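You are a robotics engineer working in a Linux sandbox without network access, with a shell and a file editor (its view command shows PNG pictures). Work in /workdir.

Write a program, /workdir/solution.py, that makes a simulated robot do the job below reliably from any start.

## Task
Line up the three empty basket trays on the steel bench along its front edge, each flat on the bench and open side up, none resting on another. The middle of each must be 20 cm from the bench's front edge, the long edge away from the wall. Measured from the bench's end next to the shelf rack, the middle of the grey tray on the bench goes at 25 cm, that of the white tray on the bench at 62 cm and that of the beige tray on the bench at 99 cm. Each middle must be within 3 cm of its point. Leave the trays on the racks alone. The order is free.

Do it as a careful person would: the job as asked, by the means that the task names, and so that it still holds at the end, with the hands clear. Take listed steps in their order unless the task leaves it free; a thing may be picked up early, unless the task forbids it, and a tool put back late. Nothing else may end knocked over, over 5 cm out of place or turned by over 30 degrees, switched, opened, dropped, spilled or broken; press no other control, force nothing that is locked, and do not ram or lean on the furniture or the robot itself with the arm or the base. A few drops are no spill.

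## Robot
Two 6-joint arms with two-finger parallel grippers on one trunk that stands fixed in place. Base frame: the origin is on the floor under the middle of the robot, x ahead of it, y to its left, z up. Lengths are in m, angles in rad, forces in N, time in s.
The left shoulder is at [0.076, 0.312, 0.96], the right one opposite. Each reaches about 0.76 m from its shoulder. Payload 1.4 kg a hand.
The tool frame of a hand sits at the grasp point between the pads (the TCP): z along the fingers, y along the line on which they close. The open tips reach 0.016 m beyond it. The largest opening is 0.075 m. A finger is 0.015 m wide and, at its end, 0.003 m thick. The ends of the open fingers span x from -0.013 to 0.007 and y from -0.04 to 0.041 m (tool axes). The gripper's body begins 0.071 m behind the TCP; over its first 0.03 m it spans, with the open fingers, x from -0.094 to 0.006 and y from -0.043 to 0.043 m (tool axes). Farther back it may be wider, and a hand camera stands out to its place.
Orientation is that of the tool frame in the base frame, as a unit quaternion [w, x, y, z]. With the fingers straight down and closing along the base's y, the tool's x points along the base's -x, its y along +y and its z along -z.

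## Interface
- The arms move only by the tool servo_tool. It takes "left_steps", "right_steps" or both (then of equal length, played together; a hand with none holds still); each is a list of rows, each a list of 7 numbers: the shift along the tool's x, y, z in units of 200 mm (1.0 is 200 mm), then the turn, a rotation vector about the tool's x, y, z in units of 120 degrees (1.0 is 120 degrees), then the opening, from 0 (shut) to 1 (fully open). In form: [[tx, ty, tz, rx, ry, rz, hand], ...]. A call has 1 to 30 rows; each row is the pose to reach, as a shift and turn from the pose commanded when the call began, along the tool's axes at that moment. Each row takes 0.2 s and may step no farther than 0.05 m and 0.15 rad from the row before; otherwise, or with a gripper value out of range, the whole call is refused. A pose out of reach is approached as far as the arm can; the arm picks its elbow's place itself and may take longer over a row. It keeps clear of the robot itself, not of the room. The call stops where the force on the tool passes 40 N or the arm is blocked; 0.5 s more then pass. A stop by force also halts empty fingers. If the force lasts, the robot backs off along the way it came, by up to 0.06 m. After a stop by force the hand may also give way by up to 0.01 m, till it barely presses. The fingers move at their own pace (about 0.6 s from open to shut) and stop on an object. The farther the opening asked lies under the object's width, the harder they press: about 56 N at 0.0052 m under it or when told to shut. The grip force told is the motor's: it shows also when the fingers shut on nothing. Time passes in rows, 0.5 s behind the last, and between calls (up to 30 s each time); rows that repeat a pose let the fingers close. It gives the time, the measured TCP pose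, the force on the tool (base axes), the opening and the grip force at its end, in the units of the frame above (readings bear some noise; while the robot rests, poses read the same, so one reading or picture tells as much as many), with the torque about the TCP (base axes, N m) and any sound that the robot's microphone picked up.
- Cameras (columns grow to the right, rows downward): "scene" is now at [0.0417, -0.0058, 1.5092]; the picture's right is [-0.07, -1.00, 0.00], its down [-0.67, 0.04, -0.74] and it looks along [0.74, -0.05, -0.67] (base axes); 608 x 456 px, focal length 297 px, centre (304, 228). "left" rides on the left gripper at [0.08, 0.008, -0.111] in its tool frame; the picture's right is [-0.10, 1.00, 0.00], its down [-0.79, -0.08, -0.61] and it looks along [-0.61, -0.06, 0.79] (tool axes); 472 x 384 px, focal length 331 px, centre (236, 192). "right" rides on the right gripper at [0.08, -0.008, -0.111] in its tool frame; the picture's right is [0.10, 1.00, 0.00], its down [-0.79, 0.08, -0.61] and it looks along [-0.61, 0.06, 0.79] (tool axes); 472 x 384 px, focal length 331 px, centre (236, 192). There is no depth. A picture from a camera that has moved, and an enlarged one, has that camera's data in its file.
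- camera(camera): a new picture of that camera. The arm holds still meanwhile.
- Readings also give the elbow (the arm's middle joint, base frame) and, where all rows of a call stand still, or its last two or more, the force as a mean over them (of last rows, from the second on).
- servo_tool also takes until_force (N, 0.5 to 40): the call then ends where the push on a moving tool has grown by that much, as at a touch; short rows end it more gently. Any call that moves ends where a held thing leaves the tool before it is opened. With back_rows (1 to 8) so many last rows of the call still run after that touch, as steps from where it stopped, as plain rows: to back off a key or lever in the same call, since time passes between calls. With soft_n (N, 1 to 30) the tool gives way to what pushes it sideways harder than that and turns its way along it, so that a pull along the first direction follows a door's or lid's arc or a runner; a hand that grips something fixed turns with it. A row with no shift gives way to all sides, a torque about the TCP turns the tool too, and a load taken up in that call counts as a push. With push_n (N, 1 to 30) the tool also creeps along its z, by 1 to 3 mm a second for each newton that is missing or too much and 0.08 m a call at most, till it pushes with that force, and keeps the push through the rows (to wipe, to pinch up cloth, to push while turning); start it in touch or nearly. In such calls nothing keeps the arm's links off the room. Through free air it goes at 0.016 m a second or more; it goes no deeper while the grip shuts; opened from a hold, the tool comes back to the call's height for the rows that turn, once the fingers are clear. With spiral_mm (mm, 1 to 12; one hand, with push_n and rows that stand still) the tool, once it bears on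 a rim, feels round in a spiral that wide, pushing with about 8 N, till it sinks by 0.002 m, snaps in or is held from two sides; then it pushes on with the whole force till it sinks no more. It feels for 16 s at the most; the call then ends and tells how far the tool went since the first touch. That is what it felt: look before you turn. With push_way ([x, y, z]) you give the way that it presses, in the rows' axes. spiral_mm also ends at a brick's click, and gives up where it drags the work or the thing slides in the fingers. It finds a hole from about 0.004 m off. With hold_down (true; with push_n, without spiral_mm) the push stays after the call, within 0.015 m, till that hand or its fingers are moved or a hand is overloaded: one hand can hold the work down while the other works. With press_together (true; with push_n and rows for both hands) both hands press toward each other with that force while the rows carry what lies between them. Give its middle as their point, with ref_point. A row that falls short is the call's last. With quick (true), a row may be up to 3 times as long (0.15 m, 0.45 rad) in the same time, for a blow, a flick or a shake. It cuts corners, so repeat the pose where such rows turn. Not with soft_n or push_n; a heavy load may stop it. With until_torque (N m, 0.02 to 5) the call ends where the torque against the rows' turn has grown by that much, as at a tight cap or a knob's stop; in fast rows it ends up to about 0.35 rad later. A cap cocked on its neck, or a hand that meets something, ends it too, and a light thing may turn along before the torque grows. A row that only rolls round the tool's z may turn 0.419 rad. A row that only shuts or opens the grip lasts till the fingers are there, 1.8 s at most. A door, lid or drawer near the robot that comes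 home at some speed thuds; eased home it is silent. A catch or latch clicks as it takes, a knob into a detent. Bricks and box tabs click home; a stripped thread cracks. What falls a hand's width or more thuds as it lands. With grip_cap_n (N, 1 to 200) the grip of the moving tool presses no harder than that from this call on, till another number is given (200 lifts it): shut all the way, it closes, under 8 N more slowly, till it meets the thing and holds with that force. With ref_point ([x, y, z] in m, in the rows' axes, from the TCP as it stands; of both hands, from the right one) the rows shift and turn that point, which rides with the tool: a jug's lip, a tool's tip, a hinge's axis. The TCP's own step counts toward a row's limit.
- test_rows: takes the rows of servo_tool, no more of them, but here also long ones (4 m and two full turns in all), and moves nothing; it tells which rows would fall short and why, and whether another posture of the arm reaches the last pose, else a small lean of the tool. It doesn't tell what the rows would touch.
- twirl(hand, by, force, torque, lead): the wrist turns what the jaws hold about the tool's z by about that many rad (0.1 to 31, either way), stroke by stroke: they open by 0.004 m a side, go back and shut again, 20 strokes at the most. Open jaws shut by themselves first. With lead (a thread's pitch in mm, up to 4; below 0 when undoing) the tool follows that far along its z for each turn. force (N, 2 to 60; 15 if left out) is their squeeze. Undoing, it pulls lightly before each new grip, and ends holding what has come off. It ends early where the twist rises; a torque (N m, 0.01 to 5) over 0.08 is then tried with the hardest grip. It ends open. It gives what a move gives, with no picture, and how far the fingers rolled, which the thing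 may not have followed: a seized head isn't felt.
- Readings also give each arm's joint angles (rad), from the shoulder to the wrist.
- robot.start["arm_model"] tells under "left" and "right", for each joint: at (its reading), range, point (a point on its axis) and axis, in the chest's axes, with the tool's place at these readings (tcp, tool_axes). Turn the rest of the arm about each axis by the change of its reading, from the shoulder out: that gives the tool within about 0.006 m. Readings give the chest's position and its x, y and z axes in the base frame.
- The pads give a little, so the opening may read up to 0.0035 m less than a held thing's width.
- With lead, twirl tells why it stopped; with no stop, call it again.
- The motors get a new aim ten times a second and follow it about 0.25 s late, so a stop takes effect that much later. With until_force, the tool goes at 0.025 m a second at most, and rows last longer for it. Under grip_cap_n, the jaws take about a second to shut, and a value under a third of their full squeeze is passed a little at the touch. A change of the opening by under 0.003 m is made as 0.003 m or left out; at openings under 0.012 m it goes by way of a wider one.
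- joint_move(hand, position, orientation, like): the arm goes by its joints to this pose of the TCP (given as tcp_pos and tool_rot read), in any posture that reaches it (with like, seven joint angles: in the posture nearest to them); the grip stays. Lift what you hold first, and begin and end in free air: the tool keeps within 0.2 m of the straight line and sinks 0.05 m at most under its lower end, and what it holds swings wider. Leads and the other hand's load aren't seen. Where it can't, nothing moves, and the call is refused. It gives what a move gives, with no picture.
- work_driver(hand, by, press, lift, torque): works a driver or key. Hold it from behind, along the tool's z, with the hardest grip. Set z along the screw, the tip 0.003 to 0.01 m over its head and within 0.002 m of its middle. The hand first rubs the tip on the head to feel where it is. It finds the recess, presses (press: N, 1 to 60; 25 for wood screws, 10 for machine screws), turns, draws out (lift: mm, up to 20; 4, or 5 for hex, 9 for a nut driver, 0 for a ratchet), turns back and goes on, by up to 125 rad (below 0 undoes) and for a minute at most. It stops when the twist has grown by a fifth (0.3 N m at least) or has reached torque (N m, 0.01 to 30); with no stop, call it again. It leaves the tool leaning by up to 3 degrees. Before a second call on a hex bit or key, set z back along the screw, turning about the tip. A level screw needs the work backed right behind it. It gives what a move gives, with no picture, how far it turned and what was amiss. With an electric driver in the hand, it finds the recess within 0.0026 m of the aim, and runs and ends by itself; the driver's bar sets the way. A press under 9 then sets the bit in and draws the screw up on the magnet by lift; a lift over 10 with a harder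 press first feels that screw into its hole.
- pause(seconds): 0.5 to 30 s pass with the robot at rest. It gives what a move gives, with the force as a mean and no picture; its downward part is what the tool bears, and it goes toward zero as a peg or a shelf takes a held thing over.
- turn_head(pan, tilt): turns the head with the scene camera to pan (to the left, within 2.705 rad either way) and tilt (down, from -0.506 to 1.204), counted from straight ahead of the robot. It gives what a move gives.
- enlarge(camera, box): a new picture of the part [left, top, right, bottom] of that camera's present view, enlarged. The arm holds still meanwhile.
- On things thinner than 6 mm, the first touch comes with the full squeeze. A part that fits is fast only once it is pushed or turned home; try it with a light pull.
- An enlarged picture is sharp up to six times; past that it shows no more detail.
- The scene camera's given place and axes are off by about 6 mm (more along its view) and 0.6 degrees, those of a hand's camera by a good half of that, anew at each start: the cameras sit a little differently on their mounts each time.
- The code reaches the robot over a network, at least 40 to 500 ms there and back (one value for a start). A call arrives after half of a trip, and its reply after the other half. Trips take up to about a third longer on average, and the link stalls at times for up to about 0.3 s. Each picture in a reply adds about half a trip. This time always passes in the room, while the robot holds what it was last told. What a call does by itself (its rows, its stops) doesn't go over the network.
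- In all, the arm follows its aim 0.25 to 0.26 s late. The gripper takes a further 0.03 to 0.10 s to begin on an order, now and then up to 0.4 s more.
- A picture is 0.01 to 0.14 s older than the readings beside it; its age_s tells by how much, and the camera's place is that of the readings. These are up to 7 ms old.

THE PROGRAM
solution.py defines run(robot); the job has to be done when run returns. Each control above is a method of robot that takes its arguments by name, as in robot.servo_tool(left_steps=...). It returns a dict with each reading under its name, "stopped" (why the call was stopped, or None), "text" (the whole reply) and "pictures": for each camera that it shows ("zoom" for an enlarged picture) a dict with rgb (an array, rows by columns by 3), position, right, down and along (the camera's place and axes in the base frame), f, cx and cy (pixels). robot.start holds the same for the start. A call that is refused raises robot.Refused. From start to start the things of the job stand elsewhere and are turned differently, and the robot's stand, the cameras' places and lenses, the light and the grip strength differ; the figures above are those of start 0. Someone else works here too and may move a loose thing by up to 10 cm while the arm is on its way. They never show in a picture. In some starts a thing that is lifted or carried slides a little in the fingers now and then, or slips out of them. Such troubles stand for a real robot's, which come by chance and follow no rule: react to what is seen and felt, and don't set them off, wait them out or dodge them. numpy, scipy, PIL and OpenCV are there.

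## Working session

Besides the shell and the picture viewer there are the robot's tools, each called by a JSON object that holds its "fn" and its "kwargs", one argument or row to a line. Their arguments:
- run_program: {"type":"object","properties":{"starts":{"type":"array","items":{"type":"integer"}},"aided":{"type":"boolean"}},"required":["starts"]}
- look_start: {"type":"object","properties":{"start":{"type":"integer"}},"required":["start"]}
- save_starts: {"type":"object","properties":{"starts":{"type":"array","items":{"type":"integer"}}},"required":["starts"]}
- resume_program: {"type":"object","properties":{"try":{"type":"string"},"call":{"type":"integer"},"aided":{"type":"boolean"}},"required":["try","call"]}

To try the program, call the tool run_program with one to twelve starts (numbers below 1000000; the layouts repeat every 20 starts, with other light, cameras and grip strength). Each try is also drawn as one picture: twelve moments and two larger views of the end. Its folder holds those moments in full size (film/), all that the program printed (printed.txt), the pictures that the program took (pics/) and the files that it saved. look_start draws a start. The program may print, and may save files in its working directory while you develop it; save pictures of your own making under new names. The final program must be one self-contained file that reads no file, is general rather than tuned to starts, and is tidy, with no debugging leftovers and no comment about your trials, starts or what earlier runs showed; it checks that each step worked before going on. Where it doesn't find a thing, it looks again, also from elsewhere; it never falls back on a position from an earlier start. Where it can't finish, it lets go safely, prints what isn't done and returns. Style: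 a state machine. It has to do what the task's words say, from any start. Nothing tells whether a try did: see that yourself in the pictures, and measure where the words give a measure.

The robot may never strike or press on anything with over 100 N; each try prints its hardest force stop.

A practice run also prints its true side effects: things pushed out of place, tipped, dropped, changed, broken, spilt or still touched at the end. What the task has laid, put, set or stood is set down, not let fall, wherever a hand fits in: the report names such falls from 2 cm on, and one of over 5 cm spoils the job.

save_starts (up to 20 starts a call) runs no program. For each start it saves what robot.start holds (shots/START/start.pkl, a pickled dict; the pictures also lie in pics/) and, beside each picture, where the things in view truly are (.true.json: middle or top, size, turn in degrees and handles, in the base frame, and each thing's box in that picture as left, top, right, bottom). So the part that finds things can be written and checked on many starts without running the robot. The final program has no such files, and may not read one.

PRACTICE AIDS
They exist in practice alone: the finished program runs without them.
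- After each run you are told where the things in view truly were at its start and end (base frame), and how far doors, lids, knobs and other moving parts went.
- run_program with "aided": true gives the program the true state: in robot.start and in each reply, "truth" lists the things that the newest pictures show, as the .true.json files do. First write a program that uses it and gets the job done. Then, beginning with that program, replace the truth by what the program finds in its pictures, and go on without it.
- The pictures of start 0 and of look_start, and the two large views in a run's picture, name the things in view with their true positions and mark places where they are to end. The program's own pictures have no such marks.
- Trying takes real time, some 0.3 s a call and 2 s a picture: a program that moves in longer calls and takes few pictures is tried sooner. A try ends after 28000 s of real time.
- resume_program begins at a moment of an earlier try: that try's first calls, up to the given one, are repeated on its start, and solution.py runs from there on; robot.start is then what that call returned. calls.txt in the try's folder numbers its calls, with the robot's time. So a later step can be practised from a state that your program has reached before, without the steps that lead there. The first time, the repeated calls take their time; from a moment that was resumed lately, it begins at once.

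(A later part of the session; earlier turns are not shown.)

View /workdir/pics/m0.png

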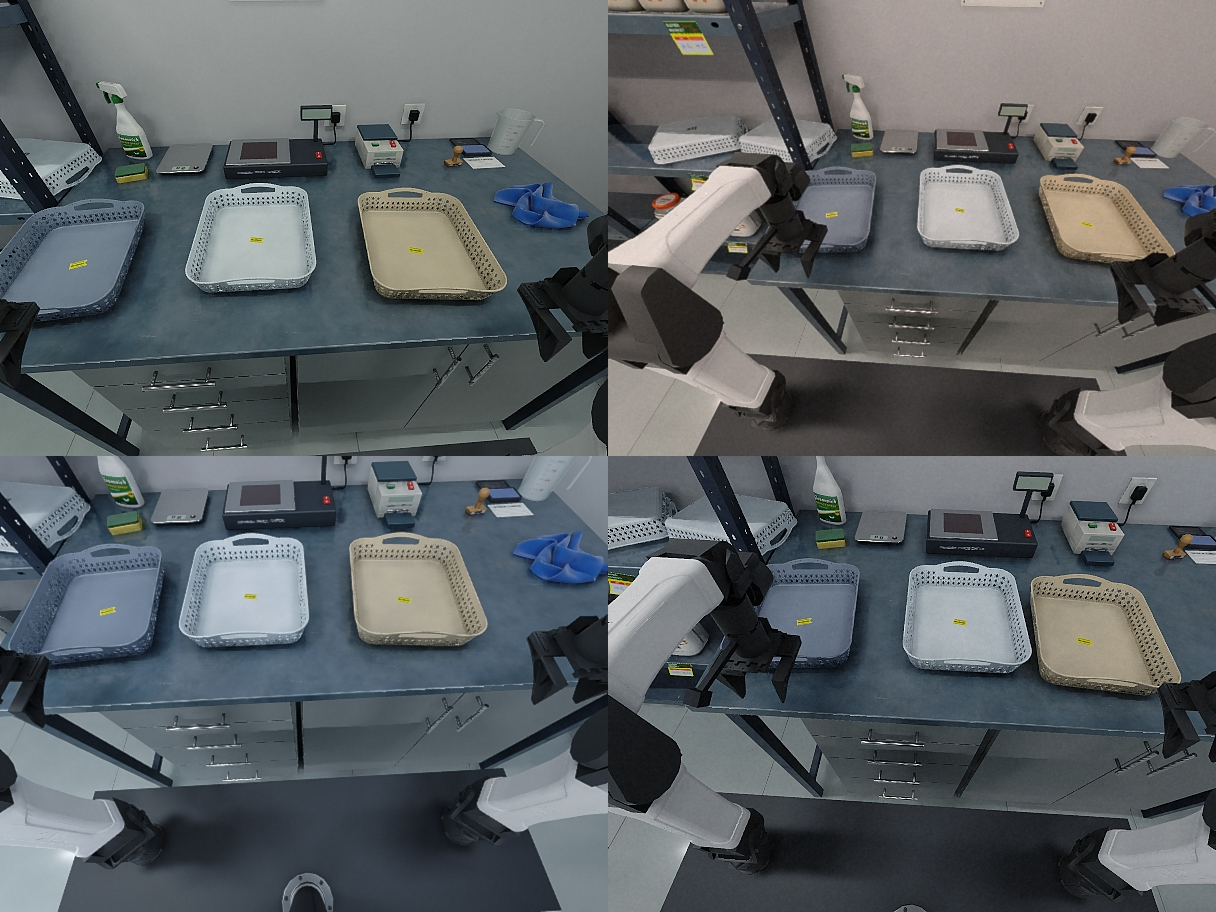

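View /workdir/pics/m1.png

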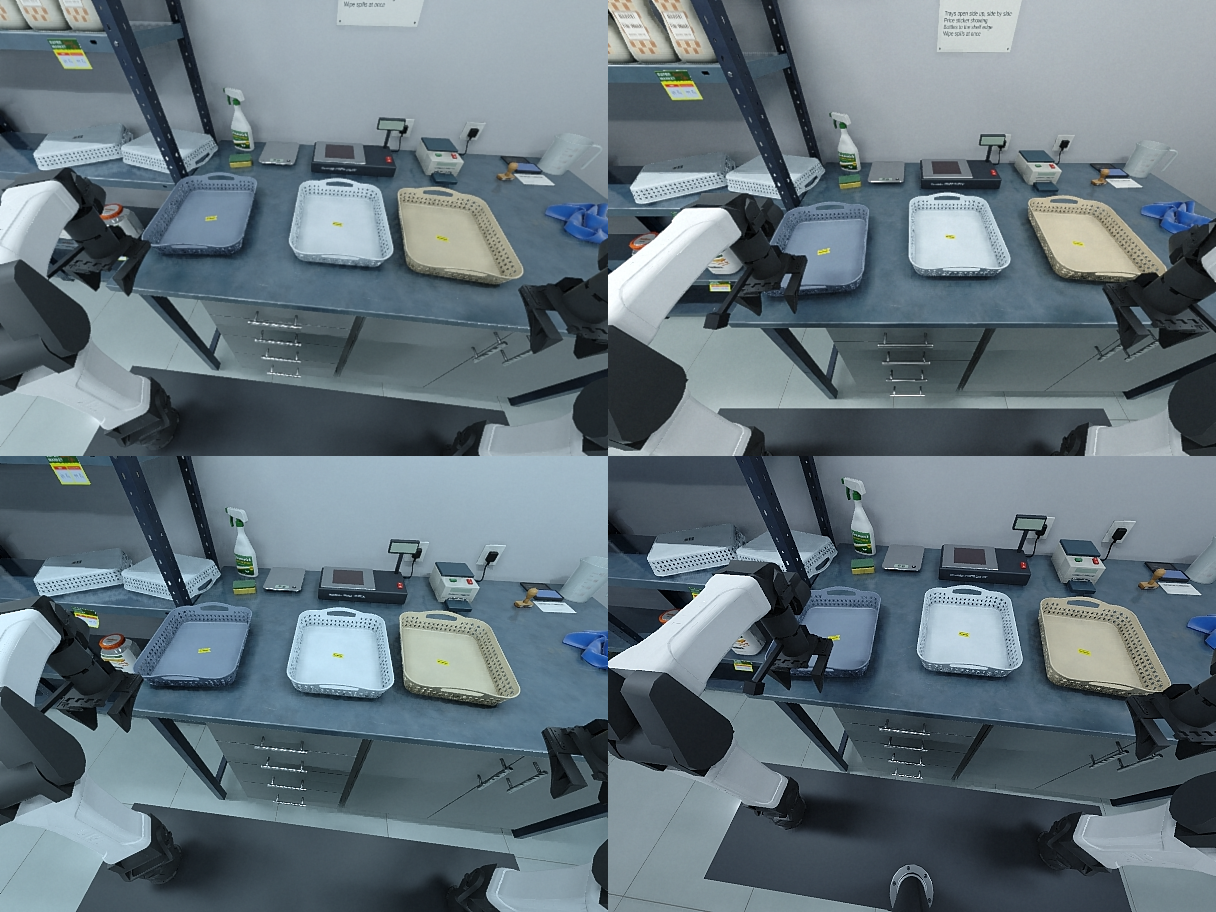

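View /workdir/pics/m2.png

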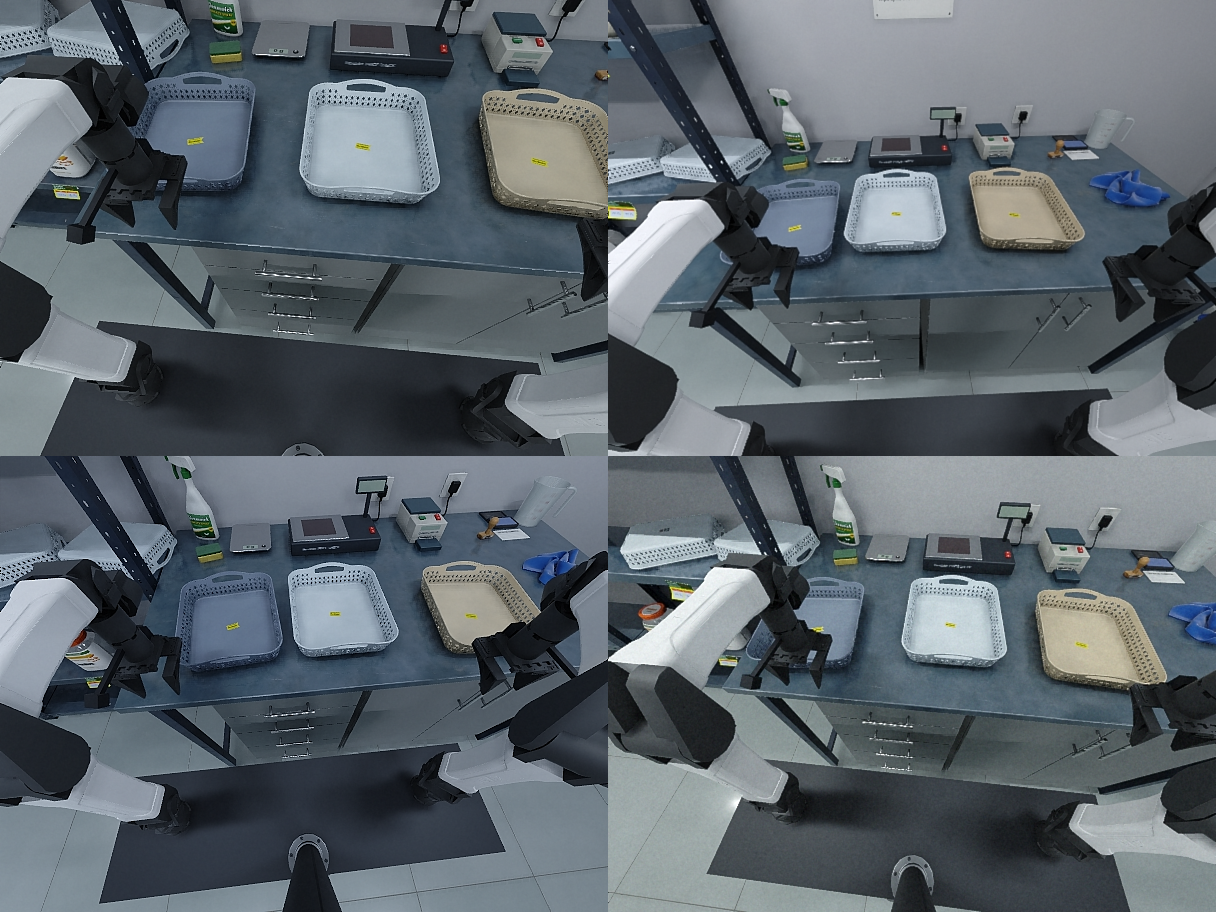

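View /workdir/pics/m3.png

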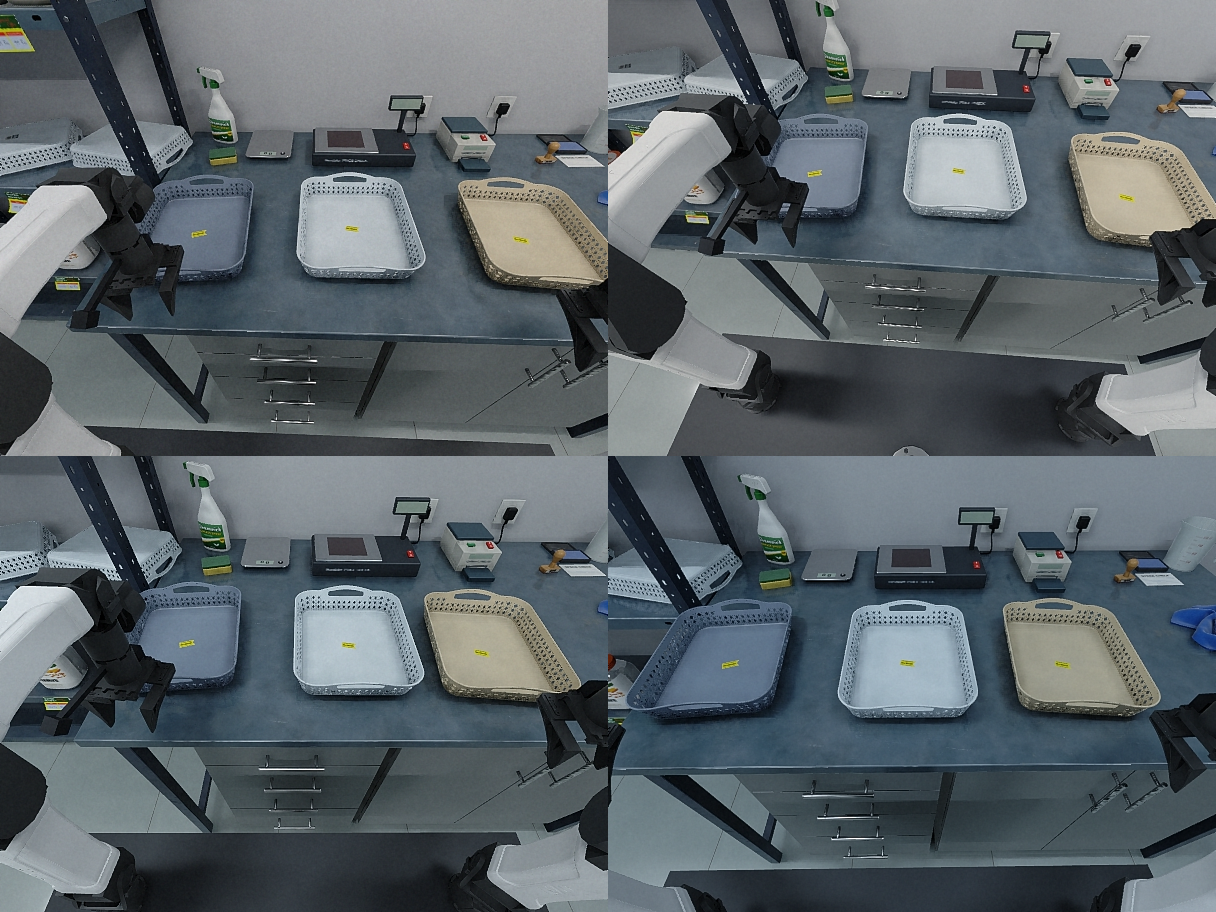

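View /workdir/pics/m4.png

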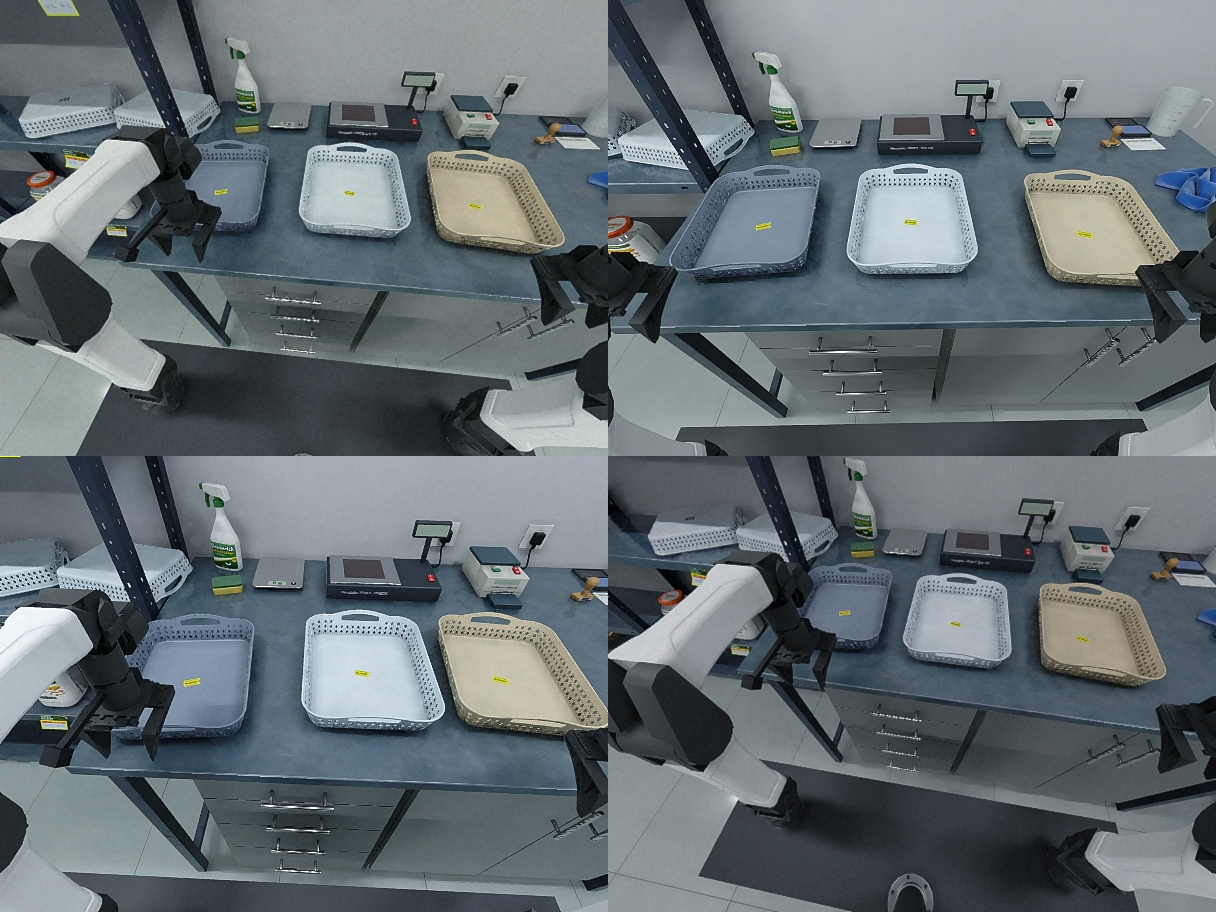

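```bash
cd /workdir; cat > solution.py <<'EOF'
import numpy as np, pickle
from scipy.spatial.transform import Rotation as Rot

def pose(r, h):
    q = r[h+'_tool_rot']
    return np.array(r[h+'_tcp_pos']), Rot.from_quat([q[1],q[2],q[3],q[0]])

def rows(p0,R0,p1,R1,g,step=0.03,turn=0.12):
    d = R0.inv().apply(p1-p0); w=(R0.inv()*R1).as_rotvec()
    n = int(max(1,np.ceil(np.linalg.norm(d)/step),np.ceil(np.linalg.norm(w)/turn)))
    return [[*(d*k/n/0.2),*(w*k/n/np.radians(120)),g] for k in range(1,n+1)]

def run(robot):
    log=[]
    def keep(name,r):
        log.append((name,r)); print('---',name,list(r.get('pictures',{}).keys())); print(r['text']); return r
    r=keep('start',robot.start)
    for pan,tilt in [(1.2,0.6),(2.2,0.6),(-1.2,0.6),(-2.2,0.6)]:
        r=keep('head',robot.turn_head(pan=pan,tilt=tilt))
    r=keep('head',robot.turn_head(pan=0.0,tilt=0.8))
    p,R=pose(r,'left')
    print(robot.test_rows(left_steps=rows(p,R,np.array([0.1,0.55,1.05]),Rot.from_euler('z',0.8)*R,1)))
    r=keep('mv',robot.servo_tool(left_steps=rows(p,R,np.array([0.1,0.55,1.05]),Rot.from_euler('z',0.8)*R,1)))
    r=keep('cam',robot.camera(camera='scene'))
    r=keep('zoom',robot.enlarge(camera='scene',box=[170,150,360,290]))
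    r=keep('zoom',robot.enlarge(camera='scene',box=[340,150,540,290]))
    r=keep('head',robot.turn_head(pan=0.7,tilt=0.75))
    r=keep('zoom',robot.enlarge(camera='scene',box=[152,114,456,342]))
    pickle.dump(log,open('log.pkl','wb'))
EOF
```

```text
(no output)
```

{"fn": "run_program", "kwargs": {
  "starts": [0],
  "aided": true
}}

```text
start 0: the program ran to its end; ended at 21 s after 12 calls; force stops 0; side effects: none; picture: runs/002_start0/film.png
truly, at the start (base frame, m): basket tray middle [0.576, 0.53, 0.978], turned 5.0 degrees; stocking bench top top [0.773, -0.127, 0.94], turned -90.0 degrees; basket tray middle [0.573, -0.341, 0.978], turned -5.0 degrees; basket tray middle [0.626, 0.084, 0.978], turned 0.0 degrees
truly, at the end (base frame, m): basket tray middle [0.576, 0.53, 0.978], turned 5.0 degrees; stocking bench top top [0.773, -0.127, 0.94], turned -90.0 degrees; basket tray middle [0.573, -0.341, 0.978], turned -5.0 degrees; basket tray middle [0.626, 0.084, 0.978], turned 0.0 degrees
asket tray', 'centre': [0.576, 0.53, 0.978], 'size': [0.362, 0.294, 0.076], 'yaw': 5.0, 'tilt': 0, 'foot_top_z': [0.94, 1.016]}, {'name': 'stocking bench top', 'top': [0.773, -0.127, 0.94], 'size': [1.69, 0.896], 'yaw': -90.0}, {'name': 'basket tray', 'centre': [0.573, -0.341, 0.978], 'size': [0.362, 0.294, 0.076], 'yaw': -5.0, 'tilt': 0, 'foot_top_z': [0.94, 1.016]}, {'name': 'basket tray', 'centre': [0.626, 0.084, 0.978], 'size': [0.362, 0.294, 0.076], 'yaw': 0.0, 'tilt': 0, 'foot_top_z': [0.94, 1.016]}], 'pictures': {}}
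--- mv []
time_s: 15.4
left_tcp_pos: [0.1918, 0.5085, 1.0353]
left_tool_rot: [0.001, -0.169, 0.986, 0.006]
left_wrist_force: [2.9, 2.6, 2.2]
left_wrist_torque: [0.01, -0.03, -0.03]
left_finger_gap: 0.075
left_grasp_force: 0.1
left_joint angles: [-0.904, 0.052, 0.0, 1.552, 1.531, 1.58, -0.564]
left_elbow: [0.081, 0.3263, 1.2239]
left hand out of reach, approached as far as the arm can: row 4 (row 4: joint 4 at its end (1 is at the shoulder); short by 0.026 m and 0.122 rad)
right_tcp_pos: [0.237, -0.4636, 1.0349]
right_tool_rot: [0.0, 0.001, 1.0, -0.006]
right_wrist_force: [-0.2, 0.4, -0.1]
right_wrist_torque: [-0.01, 0.02, -0.02]
right_finger_gap: 0.075
right_grasp_force: 0.1
right_joint angles: [-0.632, 0.023, 0.0, 1.583, 1.527, 1.58, -0.628]
right_elbow: [0.0809, -0.315, 1.2239]
left joints allow a turn about the tool's z of: [1.222, -2.618]
chest position: [0.0, -0.0, 0.9601]
chest axes: [[1.0, 0.0, 0.0], [0.0, 1.0, 0.0], [0.0, 0.0, 1.0]]
head pan, tilt: [0.0, 0.798]
--- cam ['scene']
taken
--- zoom ['zoom']
3.20 times; it has an f, cx and cy of its own
--- zoom ['zoom']
3.04 times; it has an f, cx and cy of its own
--- head []
time_s: 19.6
left_tcp_pos: [0.1916, 0.5085, 1.0353]
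left_tool_rot: [0.001, -0.17, 0.985, 0.006]
left_wrist_force: [2.1, 1.3, 1.5]
left_wrist_torque: [-0.02, 0.03, -0.02]
left_finger_gap: 0.075
left_grasp_force: 0.0
left_joint angles: [-0.906, 0.051, 0.0, 1.552, 1.531, 1.58, -0.564]
left_elbow: [0.081, 0.3263, 1.2239]
right_tcp_pos: [0.237, -0.4636, 1.0349]
right_tool_rot: [0.0, 0.001, 1.0, -0.006]
right_wrist_force: [0.6, 0.0, 0.6]
right_wrist_torque: [0.01, 0.0, -0.03]
right_finger_gap: 0.075
right_grasp_force: 0.1
right_joint angles: [-0.632, 0.023, 0.0, 1.583, 1.527, 1.58, -0.628]
right_elbow: [0.0809, -0.315, 1.2239]
chest position: [0.0, -0.0, 0.9601]
chest axes: [[1.0, 0.0, 0.0], [0.0, 1.0, 0.0], [0.0, 0.0, 1.0]]
head pan, tilt: [0.702, 0.75]
--- zoom ['zoom']
2.00 times; it has an f, cx and cy of its own
```

```bash
cd /workdir; ls -R runs/002_start0 | head -40; cat runs/002_start0/calls.txt; grep -n "rows\|short" runs/002_start0/printed.txt | cut -c1-900; ls
```

```text
runs/002_start0:
calls.txt
film
film.png
log.pkl
pics
printed.txt
solution.py

runs/002_start0/film:
00_0s.png
01_0s.png
02_8s.png
03_8s.png
04_8s.png
05_13s.png
06_13s.png
07_16s.png
08_16s.png
09_16s.png
10_21s.png
11_21s.png

runs/002_start0/pics:
000_left.json
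000_left.png
000_right.json
000_right.png
000_scene.json
000_scene.png
010_scene.json
010_scene.png
011_zoom.json
011_zoom.png
012_zoom.json
012_zoom.png
014_zoom.json
014_zoom.png
1 2.1 s turn_head
2 4.3 s turn_head
3 8.0 s turn_head
4 10.2 s turn_head
5 13.1 s turn_head
6 13.6 s test_rows
7 15.4 s servo_tool
8 15.9 s camera
9 16.7 s enlarge
10 17.4 s enlarge
11 19.6 s turn_head
12 20.1 s enlarge
127:{'stopped': None, 'text': 'left hand would fall short: row 3, 4, 5, 6, 7 (row 3: joint 4 at its end (1 is at the shoulder); short by 0.017 m and 0.07 rad; no clear posture reaches the last pose from here; it does with the tool turned by [0.175, 0.192, 0.0] rad about the base axes)', 'left hand would fall short': 'row 3, 4, 5, 6, 7 (row 3: joint 4 at its end (1 is at the shoulder); short by 0.017 m and 0.07 rad; no clear posture reaches the last pose from here; it does with the tool turned by [0.175, 0.192, 0.0] rad about the base axes)', 'truth': [{'name': 'basket tray', 'centre': [0.576, 0.53, 0.978], 'size': [0.362, 0.294, 0.076], 'yaw': 5.0, 'tilt': 0, 'foot_top_z': [0.94, 1.016]}, {'name': 'stocking bench top', 'top': [0.773, -0.127, 0.94], 'size': [1.69, 0.896], 'yaw': -90.0}, {'name': 'basket tray', 'centre': [0.573, -0.341, 0.978], 'size': [0.362, 0.294, 0.076], 'yaw': -5.0, '
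138:left hand out of reach, approached as far as the arm can: row 4 (row 4: joint 4 at its end (1 is at the shoulder); short by 0.026 m and 0.122 rad)
pics
runs
shots
solution.py
start0
```

View /workdir/runs/002_start0/film.png

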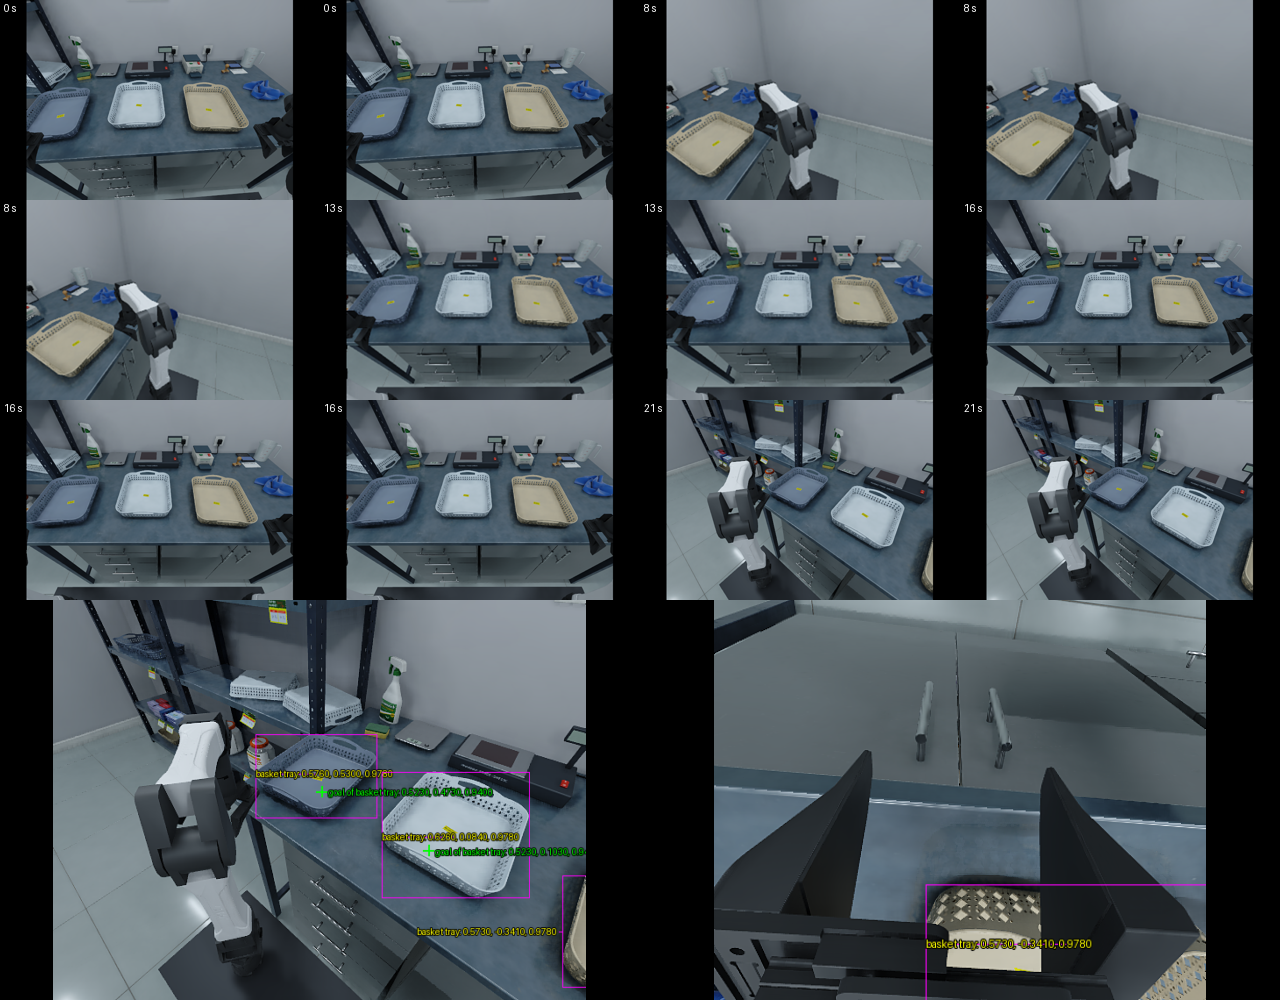

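View /workdir/runs/002_start0/pics/011_zoom.png

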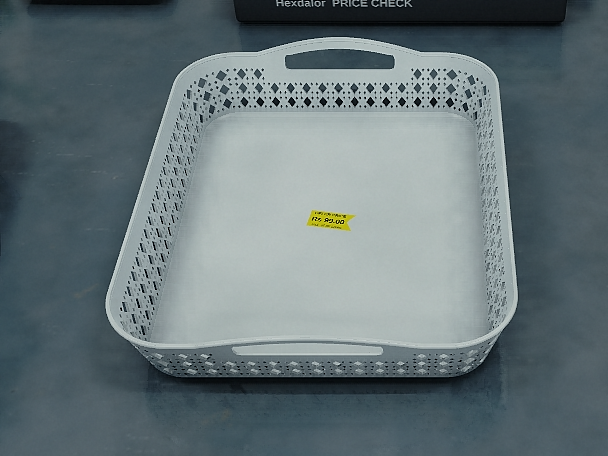

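View /workdir/runs/002_start0/pics/014_zoom.png

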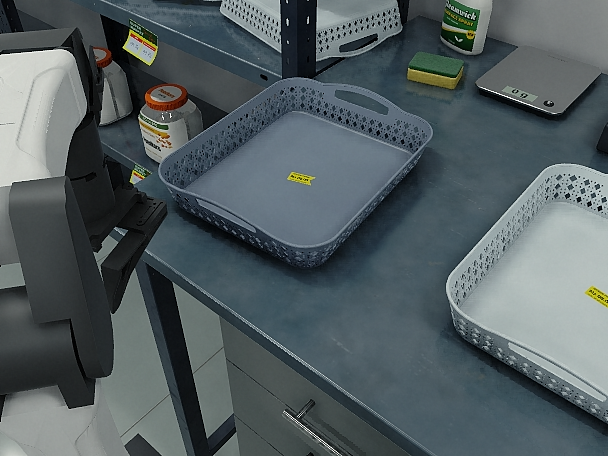

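View /workdir/runs/002_start0/pics/012_zoom.png

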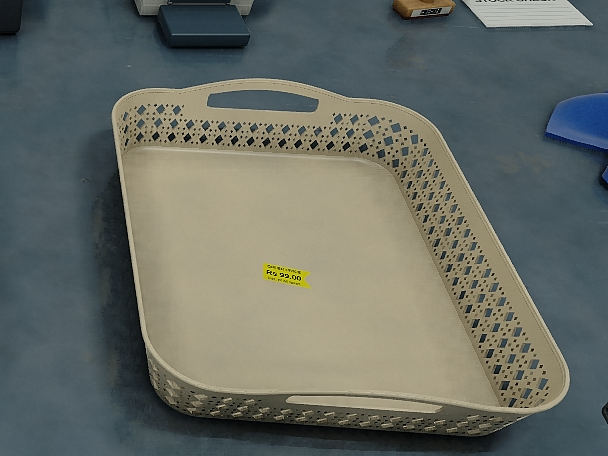

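```bash
cd /workdir; mkdir -p dev; cat > dev/util.py <<'EOF'
import numpy as np, cv2, json, pickle
from PIL import Image
def loadpic(path):
    p=json.load(open(path+'.json')); p['rgb']=np.array(Image.open(path+'.png').convert('RGB'))
    for k in ('position','right','down','along'): p[k]=np.array(p[k])
    return p
def proj(p,X):
    d=np.asarray(X)-p['position']
    z=d@p['along']
    return np.stack([p['cx']+p['f']*(d@p['right'])/z,p['cy']+p['f']*(d@p['down'])/z],-1)
def back(p,uv,z):
    uv=np.asarray(uv,float)
    d=p['along']+((uv[...,0:1]-p['cx'])*p['right']+(uv[...,1:2]-p['cy'])*p['down'])/p['f']
    return p['position']+d*((z-p['position'][2])/d[...,2:3])
EOF
cat runs/002_start0/pics/01*.json; python3 - <<'EOF'
import sys; sys.path.insert(0,'dev')
from util import *
p=loadpic('runs/002_start0/pics/011_zoom')
np.set_printoptions(precision=4,suppress=True)
for z in (0.995,1.0,1.005):
    print(z)
    for n,uv in dict(l1=(112,280),l2=(168,100),r1=(517,280),r2=(500,100),farl=(230,53),farr=(450,52),nearl=(180,348),nearr=(440,346)).items():
        print('  ',n,back(p,uv,z))
print('handles',back(p,(340,37),1.016),back(p,(308,339),1.016))
print('floor',back(p,(340,112),0.943),back(p,(175,220),0.943),back(p,(485,220),0.943),back(p,(310,377),0.941))
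print('sticker',back(p,(329,220),0.943))
im=cv2.resize(p['rgb'][20:400,90:540],None,fx=2.6,fy=2.6,interpolation=cv2.INTER_CUBIC)
Image.fromarray(im).save('pics/z.png')
EOF
```

```text
{"position": [0.0388, -0.0, 1.5038], "right": [-0.0006, -1.0, 0.0], "down": [-0.7162, 0.0004, -0.6979], "along": [0.6979, -0.0004, -0.7162], "f": 297.0, "cx": 304.0, "cy": 228.0, "age_s": 0.086}{"position": [0.0388, -0.0, 1.5038], "right": [-0.0006, -1.0, 0.0], "down": [-0.7162, 0.0004, -0.6979], "along": [0.6979, -0.0004, -0.7162], "f": 950.3, "cx": 428.8, "cy": 253.6, "age_s": 0.096}{"position": [0.0388, -0.0, 1.5038], "right": [-0.0006, -1.0, 0.0], "down": [-0.7162, 0.0004, -0.6979], "along": [0.6979, -0.0004, -0.7162], "f": 902.8, "cx": -109.4, "cy": 252.3, "age_s": 0.093}{"position": [0.0206, 0.0563, 1.5079], "right": [0.6451, -0.7641, 0.0], "down": [-0.5209, -0.4398, -0.7316], "along": [0.559, 0.4719, -0.6818], "f": 593.9, "cx": 304.0, "cy": 228.0, "age_s": 0.095}0.995
   l1 [0.5079 0.2303 0.995 ]
   l2 [0.725 0.231 0.995]
   r1 [ 0.5077 -0.0645  0.995 ]
   r2 [ 0.7249 -0.0636  0.995 ]
   farl [0.7983 0.1867 0.995 ]
   farr [ 0.7999 -0.0204  0.995 ]
   nearl [0.4449 0.1693 0.995 ]
   nearr [ 0.4465 -0.0079  0.995 ]
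1.0
   l1 [0.5033 0.2281 1.    ]
   l2 [0.7183 0.2288 1.    ]
   r1 [ 0.5031 -0.0638  1.    ]
   r2 [ 0.7181 -0.0629  1.    ]
   farl [0.7909 0.1848 1.    ]
   farr [ 0.7924 -0.0202  1.    ]
   nearl [0.4409 0.1677 1.    ]
   nearr [ 0.4425 -0.0078  1.    ]
1.005
   l1 [0.4987 0.2258 1.005 ]
   l2 [0.7116 0.2265 1.005 ]
   r1 [ 0.4985 -0.0632  1.005 ]
   r2 [ 0.7114 -0.0623  1.005 ]
   farl [0.7834 0.183  1.005 ]
   farr [ 0.7849 -0.02    1.005 ]
   nearl [0.4369 0.166  1.005 ]
   nearr [ 0.4385 -0.0077  1.005 ]
handles [0.7928 0.0814 1.016 ] [0.4356 0.0794 1.016 ]
floor [0.7759 0.0852 0.943 ] [0.6254 0.2163 0.943 ] [ 0.6253 -0.0483  0.943 ] [0.4608 0.087  0.941 ]
sticker [0.6254 0.0848 0.943 ]
```

```bash
cd /workdir; cat > dev/kin.py <<'EOF'
import numpy as np
from scipy.spatial.transform import Rotation as Rot

def unit(v):
    return np.asarray(v, float) / np.linalg.norm(v)

def rotation(vec):
    return Rot.from_rotvec(vec).as_matrix()

def turn_between(a, b):
    return Rot.from_matrix(b @ a.T).as_rotvec()

class Chain:
    def __init__(self, model, chest):
        self.used = [i for i, a in enumerate(model["axis"]) if np.linalg.norm(a) > 0.5]
        self.at = np.array(model["at"])[self.used]
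        self.limits = np.array(model["range"])[self.used]
        self.points = np.array(model["point"])[self.used] + chest
        self.axes = np.array([unit(model["axis"][i]) for i in self.used])
        self.tcp = np.array(model["tcp"]) + chest
        self.tool = Rot.from_matrix(np.array(model["tool_axes"]).T).as_matrix()

    def forward(self, q):
        rot, shift = np.eye(3), np.zeros(3)
        points, axes = [], []
        turns = Rot.from_rotvec(self.axes * (q - self.at)[:, None]).as_matrix()
        for point, axis, turn in zip(self.points, self.axes, turns):
            points.append(rot @ point + shift)
            axes.append(rot @ axis)
            shift = shift + rot @ (point - turn @ point)
            rot = rot @ turn
        return rot @ self.tcp + shift, rot @ self.tool, np.array(points), np.array(axes)

    def inverse(self, pos, rot, seed):
        q = np.array(seed, float)
        for _ in range(40):
            p, r, points, axes = self.forward(q)
            err = np.r_[pos - p, 0.3 * turn_between(r, rot)]
            if np.linalg.norm(err) < 3e-4:
                return q
            jac = np.vstack([np.cross(axes, p - points).T, 0.3 * axes.T])
            step = np.linalg.solve(jac.T @ jac + 1e-4 * np.eye(6), jac.T @ err)
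            q = np.clip(q + step * min(1, 0.4 / np.abs(step).max()), *self.limits.T)
        return None

    def margin(self, q):
        return np.minimum(q - self.limits[:, 0], self.limits[:, 1] - q)

def grip_rot(yaw, flip, lean, cant):
    y = np.array([flip, 0, 0.]); z = np.array([0, 0, -1.]); x = np.cross(y, z)
    return rotation([0, 0, yaw]) @ rotation([0, -lean, 0]) @ rotation([cant, 0, 0]) @ np.column_stack([x, y, z])
EOF
python3 - <<'EOF'
import sys; sys.path.insert(0,'dev')
from kin import *
import pickle
np.set_printoptions(precision=2,suppress=True,linewidth=200)
s=pickle.load(open('shots/0/start.pkl','rb'))
c=Chain(s['arm_model']['left'],np.array(s['chest position']))
print(c.forward(c.at)[:2])
for i in (1,15):
    s2=pickle.load(open(f'shots/{i}/start.pkl','rb')); print(s2['left_joint angles'],s2['left_tool_rot'],c.forward(np.array(s2['left_joint angles'])[c.used])[0],s2['left_tcp_pos'])
for (x,y) in [(0.345,0.47),(0.345,0.22),(0.345,0.1),(0.345,0.0),(0.45,0.53),(0.48,0.34),(0.45,0.11),(0.5,0.03),(0.45,0.0),(0.56,0.0),(0.56,0.55)]:
    print(x,y)
    for flip in (1,-1):
        out=[]
        for lean in (0,12,25):
          for cant in (-20,0,20):
            ms=[]
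            for z in (0.99,1.05):
                R=grip_rot(0,flip,np.radians(lean),np.radians(cant))
                hd=np.arctan2(y-0.3,x-0.06)
                q=c.inverse(np.array([x,y,z]),R,[-hd,0.6,1.5,1.0,1.57,flip*-1.2])
                if q is None: q=c.inverse(np.array([x,y,z]),R,[-hd,0.6,1.5,1.0,1.57,flip*1.2])
                ms.append(None if q is None else (c.margin(q).min(),c.margin(q).argmin(),q))
            out.append('   --  ' if None in ms else '%.2f(%d)'%min((m[0],m[1]+1) for m in ms))
          out.append('|')
        print('   flip',flip,' '.join(out))
print(c.inverse(np.array([.4,.3,1.]),grip_rot(0,1,0.2,0),[0,0.6,1.5,1.0,1.57,1.2]))
print(grip_rot(0,1,0.2,0.3))
EOF
```

```text
(array([0.26, 0.47, 1.03]), array([[-1.  , -0.  ,  0.  ],
       [-0.  ,  1.  ,  0.01],
       [-0.  ,  0.01, -1.  ]]))
[0.005, 0.084, 0.0, 1.525, 1.525, 1.578, -0.003] [0.003, 0.005, 1.0, 0.004] [0.31 0.3  1.03] [0.3067, 0.3002, 1.0332]
[-0.778, 0.084, 0.0, 1.529, 1.524, 1.58, -0.773] [-0.001, -0.002, 1.0, 0.004] [0.22 0.5  1.03] [0.2224, 0.5048, 1.0324]
0.345 0.47
   flip 1    --      --   0.13(4) |    --   0.03(6) 0.21(6) |    --   0.00(6) 0.20(6) |
   flip -1    --      --   0.08(4) |    --   0.10(4) 0.31(4) | 0.03(4) 0.34(4) 0.56(4) |
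0.345 0.22
   flip 1    --      --      --   | 0.23(4) 0.15(4) 0.00(4) | 0.49(4) 0.39(4) 0.21(4) |
   flip -1 0.02(4)    --      --   | 0.24(4) 0.16(4) 0.00(4) | 0.49(4) 0.34(6) 0.05(6) |
0.345 0.1
   flip 1 0.09(4)    --      --   | 0.33(4) 0.06(4)    --   | 0.58(4) 0.31(4)    --   |
   flip -1 0.12(6)    --      --   | 0.11(6)    --      --   | 0.10(6)    --      --   |
0.345 0.0
   flip 1 0.02(4)    --      --   | 0.29(4)    --      --   | 0.55(4) 0.12(4)    --   |
   flip -1    --      --      --   |    --      --      --   |    --      --      --   |
0.45 0.53
   flip 1    --      --      --   |    --      --   0.13(6) |    --   0.00(6) 0.14(6) |
   flip -1    --      --      --   |    --      --   0.15(4) |    --   0.20(4) 0.53(4) |
0.48 0.34
   flip 1    --      --      --   |    --   0.07(4) 0.09(4) | 0.33(6) 0.45(4) 0.46(4) |
   flip -1    --      --      --   |    --   0.04(4) 0.07(4) | 0.32(4) 0.43(4) 0.46(4) |
0.45 0.11
   flip 1    --      --      --   | 0.19(4)    --      --   | 0.54(4) 0.29(4)    --   |
   flip -1    --      --      --   | 0.23(6) 0.05(4)    --   | 0.24(6) 0.10(6)    --   |
0.5 0.03
   flip 1    --      --      --   |    --      --      --   | 0.37(4)    --      --   |
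   flip -1    --      --      --   | 0.09(6)    --      --   | 0.10(6)    --      --   |
0.45 0.0
   flip 1    --      --      --   |    --      --      --   | 0.45(4)    --      --   |
   flip -1    --      --      --   |    --      --      --   |    --      --      --   |
0.56 0.0
   flip 1    --      --      --   |    --      --      --   |    --      --      --   |
   flip -1    --      --      --   |    --      --      --   | 0.10(6)    --      --   |
0.56 0.55
   flip 1    --      --      --   |    --      --      --   |    --      --   0.18(6) |
   flip -1    --      --      --   |    --      --      --   |    --      --      --   |
[ 0.14  0.09  1.67  1.18  1.6  -1.43]
[[-0.06  0.98  0.19]
 [ 0.96  0.    0.3 ]
 [ 0.29  0.2  -0.94]]
```

```bash
cd /workdir; cp dev/kin.py solution.py; cat >> solution.py <<'EOF'

import pickle
def pose(r, h):
    q = r[h+'_tool_rot']
    return np.array(r[h+'_tcp_pos']), Rot.from_quat([q[1],q[2],q[3],q[0]]).as_matrix()

def jrows(c,r,h,q1,n,g):
    q0=np.array(r[h+'_joint angles'])[c.used]
    p0,R0=c.forward(q0)[:2]
    out=[]
    for k in range(1,n+1):
        p,R=c.forward(q0+(q1-q0)*k/n)[:2]
        out.append([*(R0.T@(p-p0)/0.2),*(Rot.from_matrix(R0.T@R).as_rotvec()/np.radians(120)),g])
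    return out

def run(robot):
    log=[]
    def keep(name,r):
        log.append((name,{k:v for k,v in r.items()})); return r
    r=keep('start',robot.start)
    ch={h:Chain(r['arm_model'][h],np.array(r['chest position'])) for h in ('left','right')}
    q1=np.array([-1.45,0.05,1.65,1.3,1.57,0.0])
    r=keep('mv',robot.servo_tool(**{h+'_steps':jrows(ch[h],r,h,q1,16,1) for h in ch}))
    print(r['text'])
    robot.turn_head(pan=0.0,tilt=0.8)
    r=keep('wide',robot.camera(camera='scene'))
    f=r['pictures']['scene']['f']
    trays=[t for t in robot.start['truth'] if t['name']=='basket tray']
    for t in sorted(trays,key=lambda t:-t['centre'][1]):
        d=np.array(t['centre'])-[0.09,0,1.5]
        robot.turn_head(pan=float(np.arctan2(d[1],d[0])),tilt=float(np.arctan2(-d[2],np.hypot(d[0],d[1]))))
        k=f/520
        r=keep('zoom',robot.enlarge(camera='scene',box=[round(304-304*k),round(228-228*k),round(304+304*k),round(228+228*k)]))
    pickle.dump(log,open('log.pkl','wb'))
EOF
```

```text
(no output)
```

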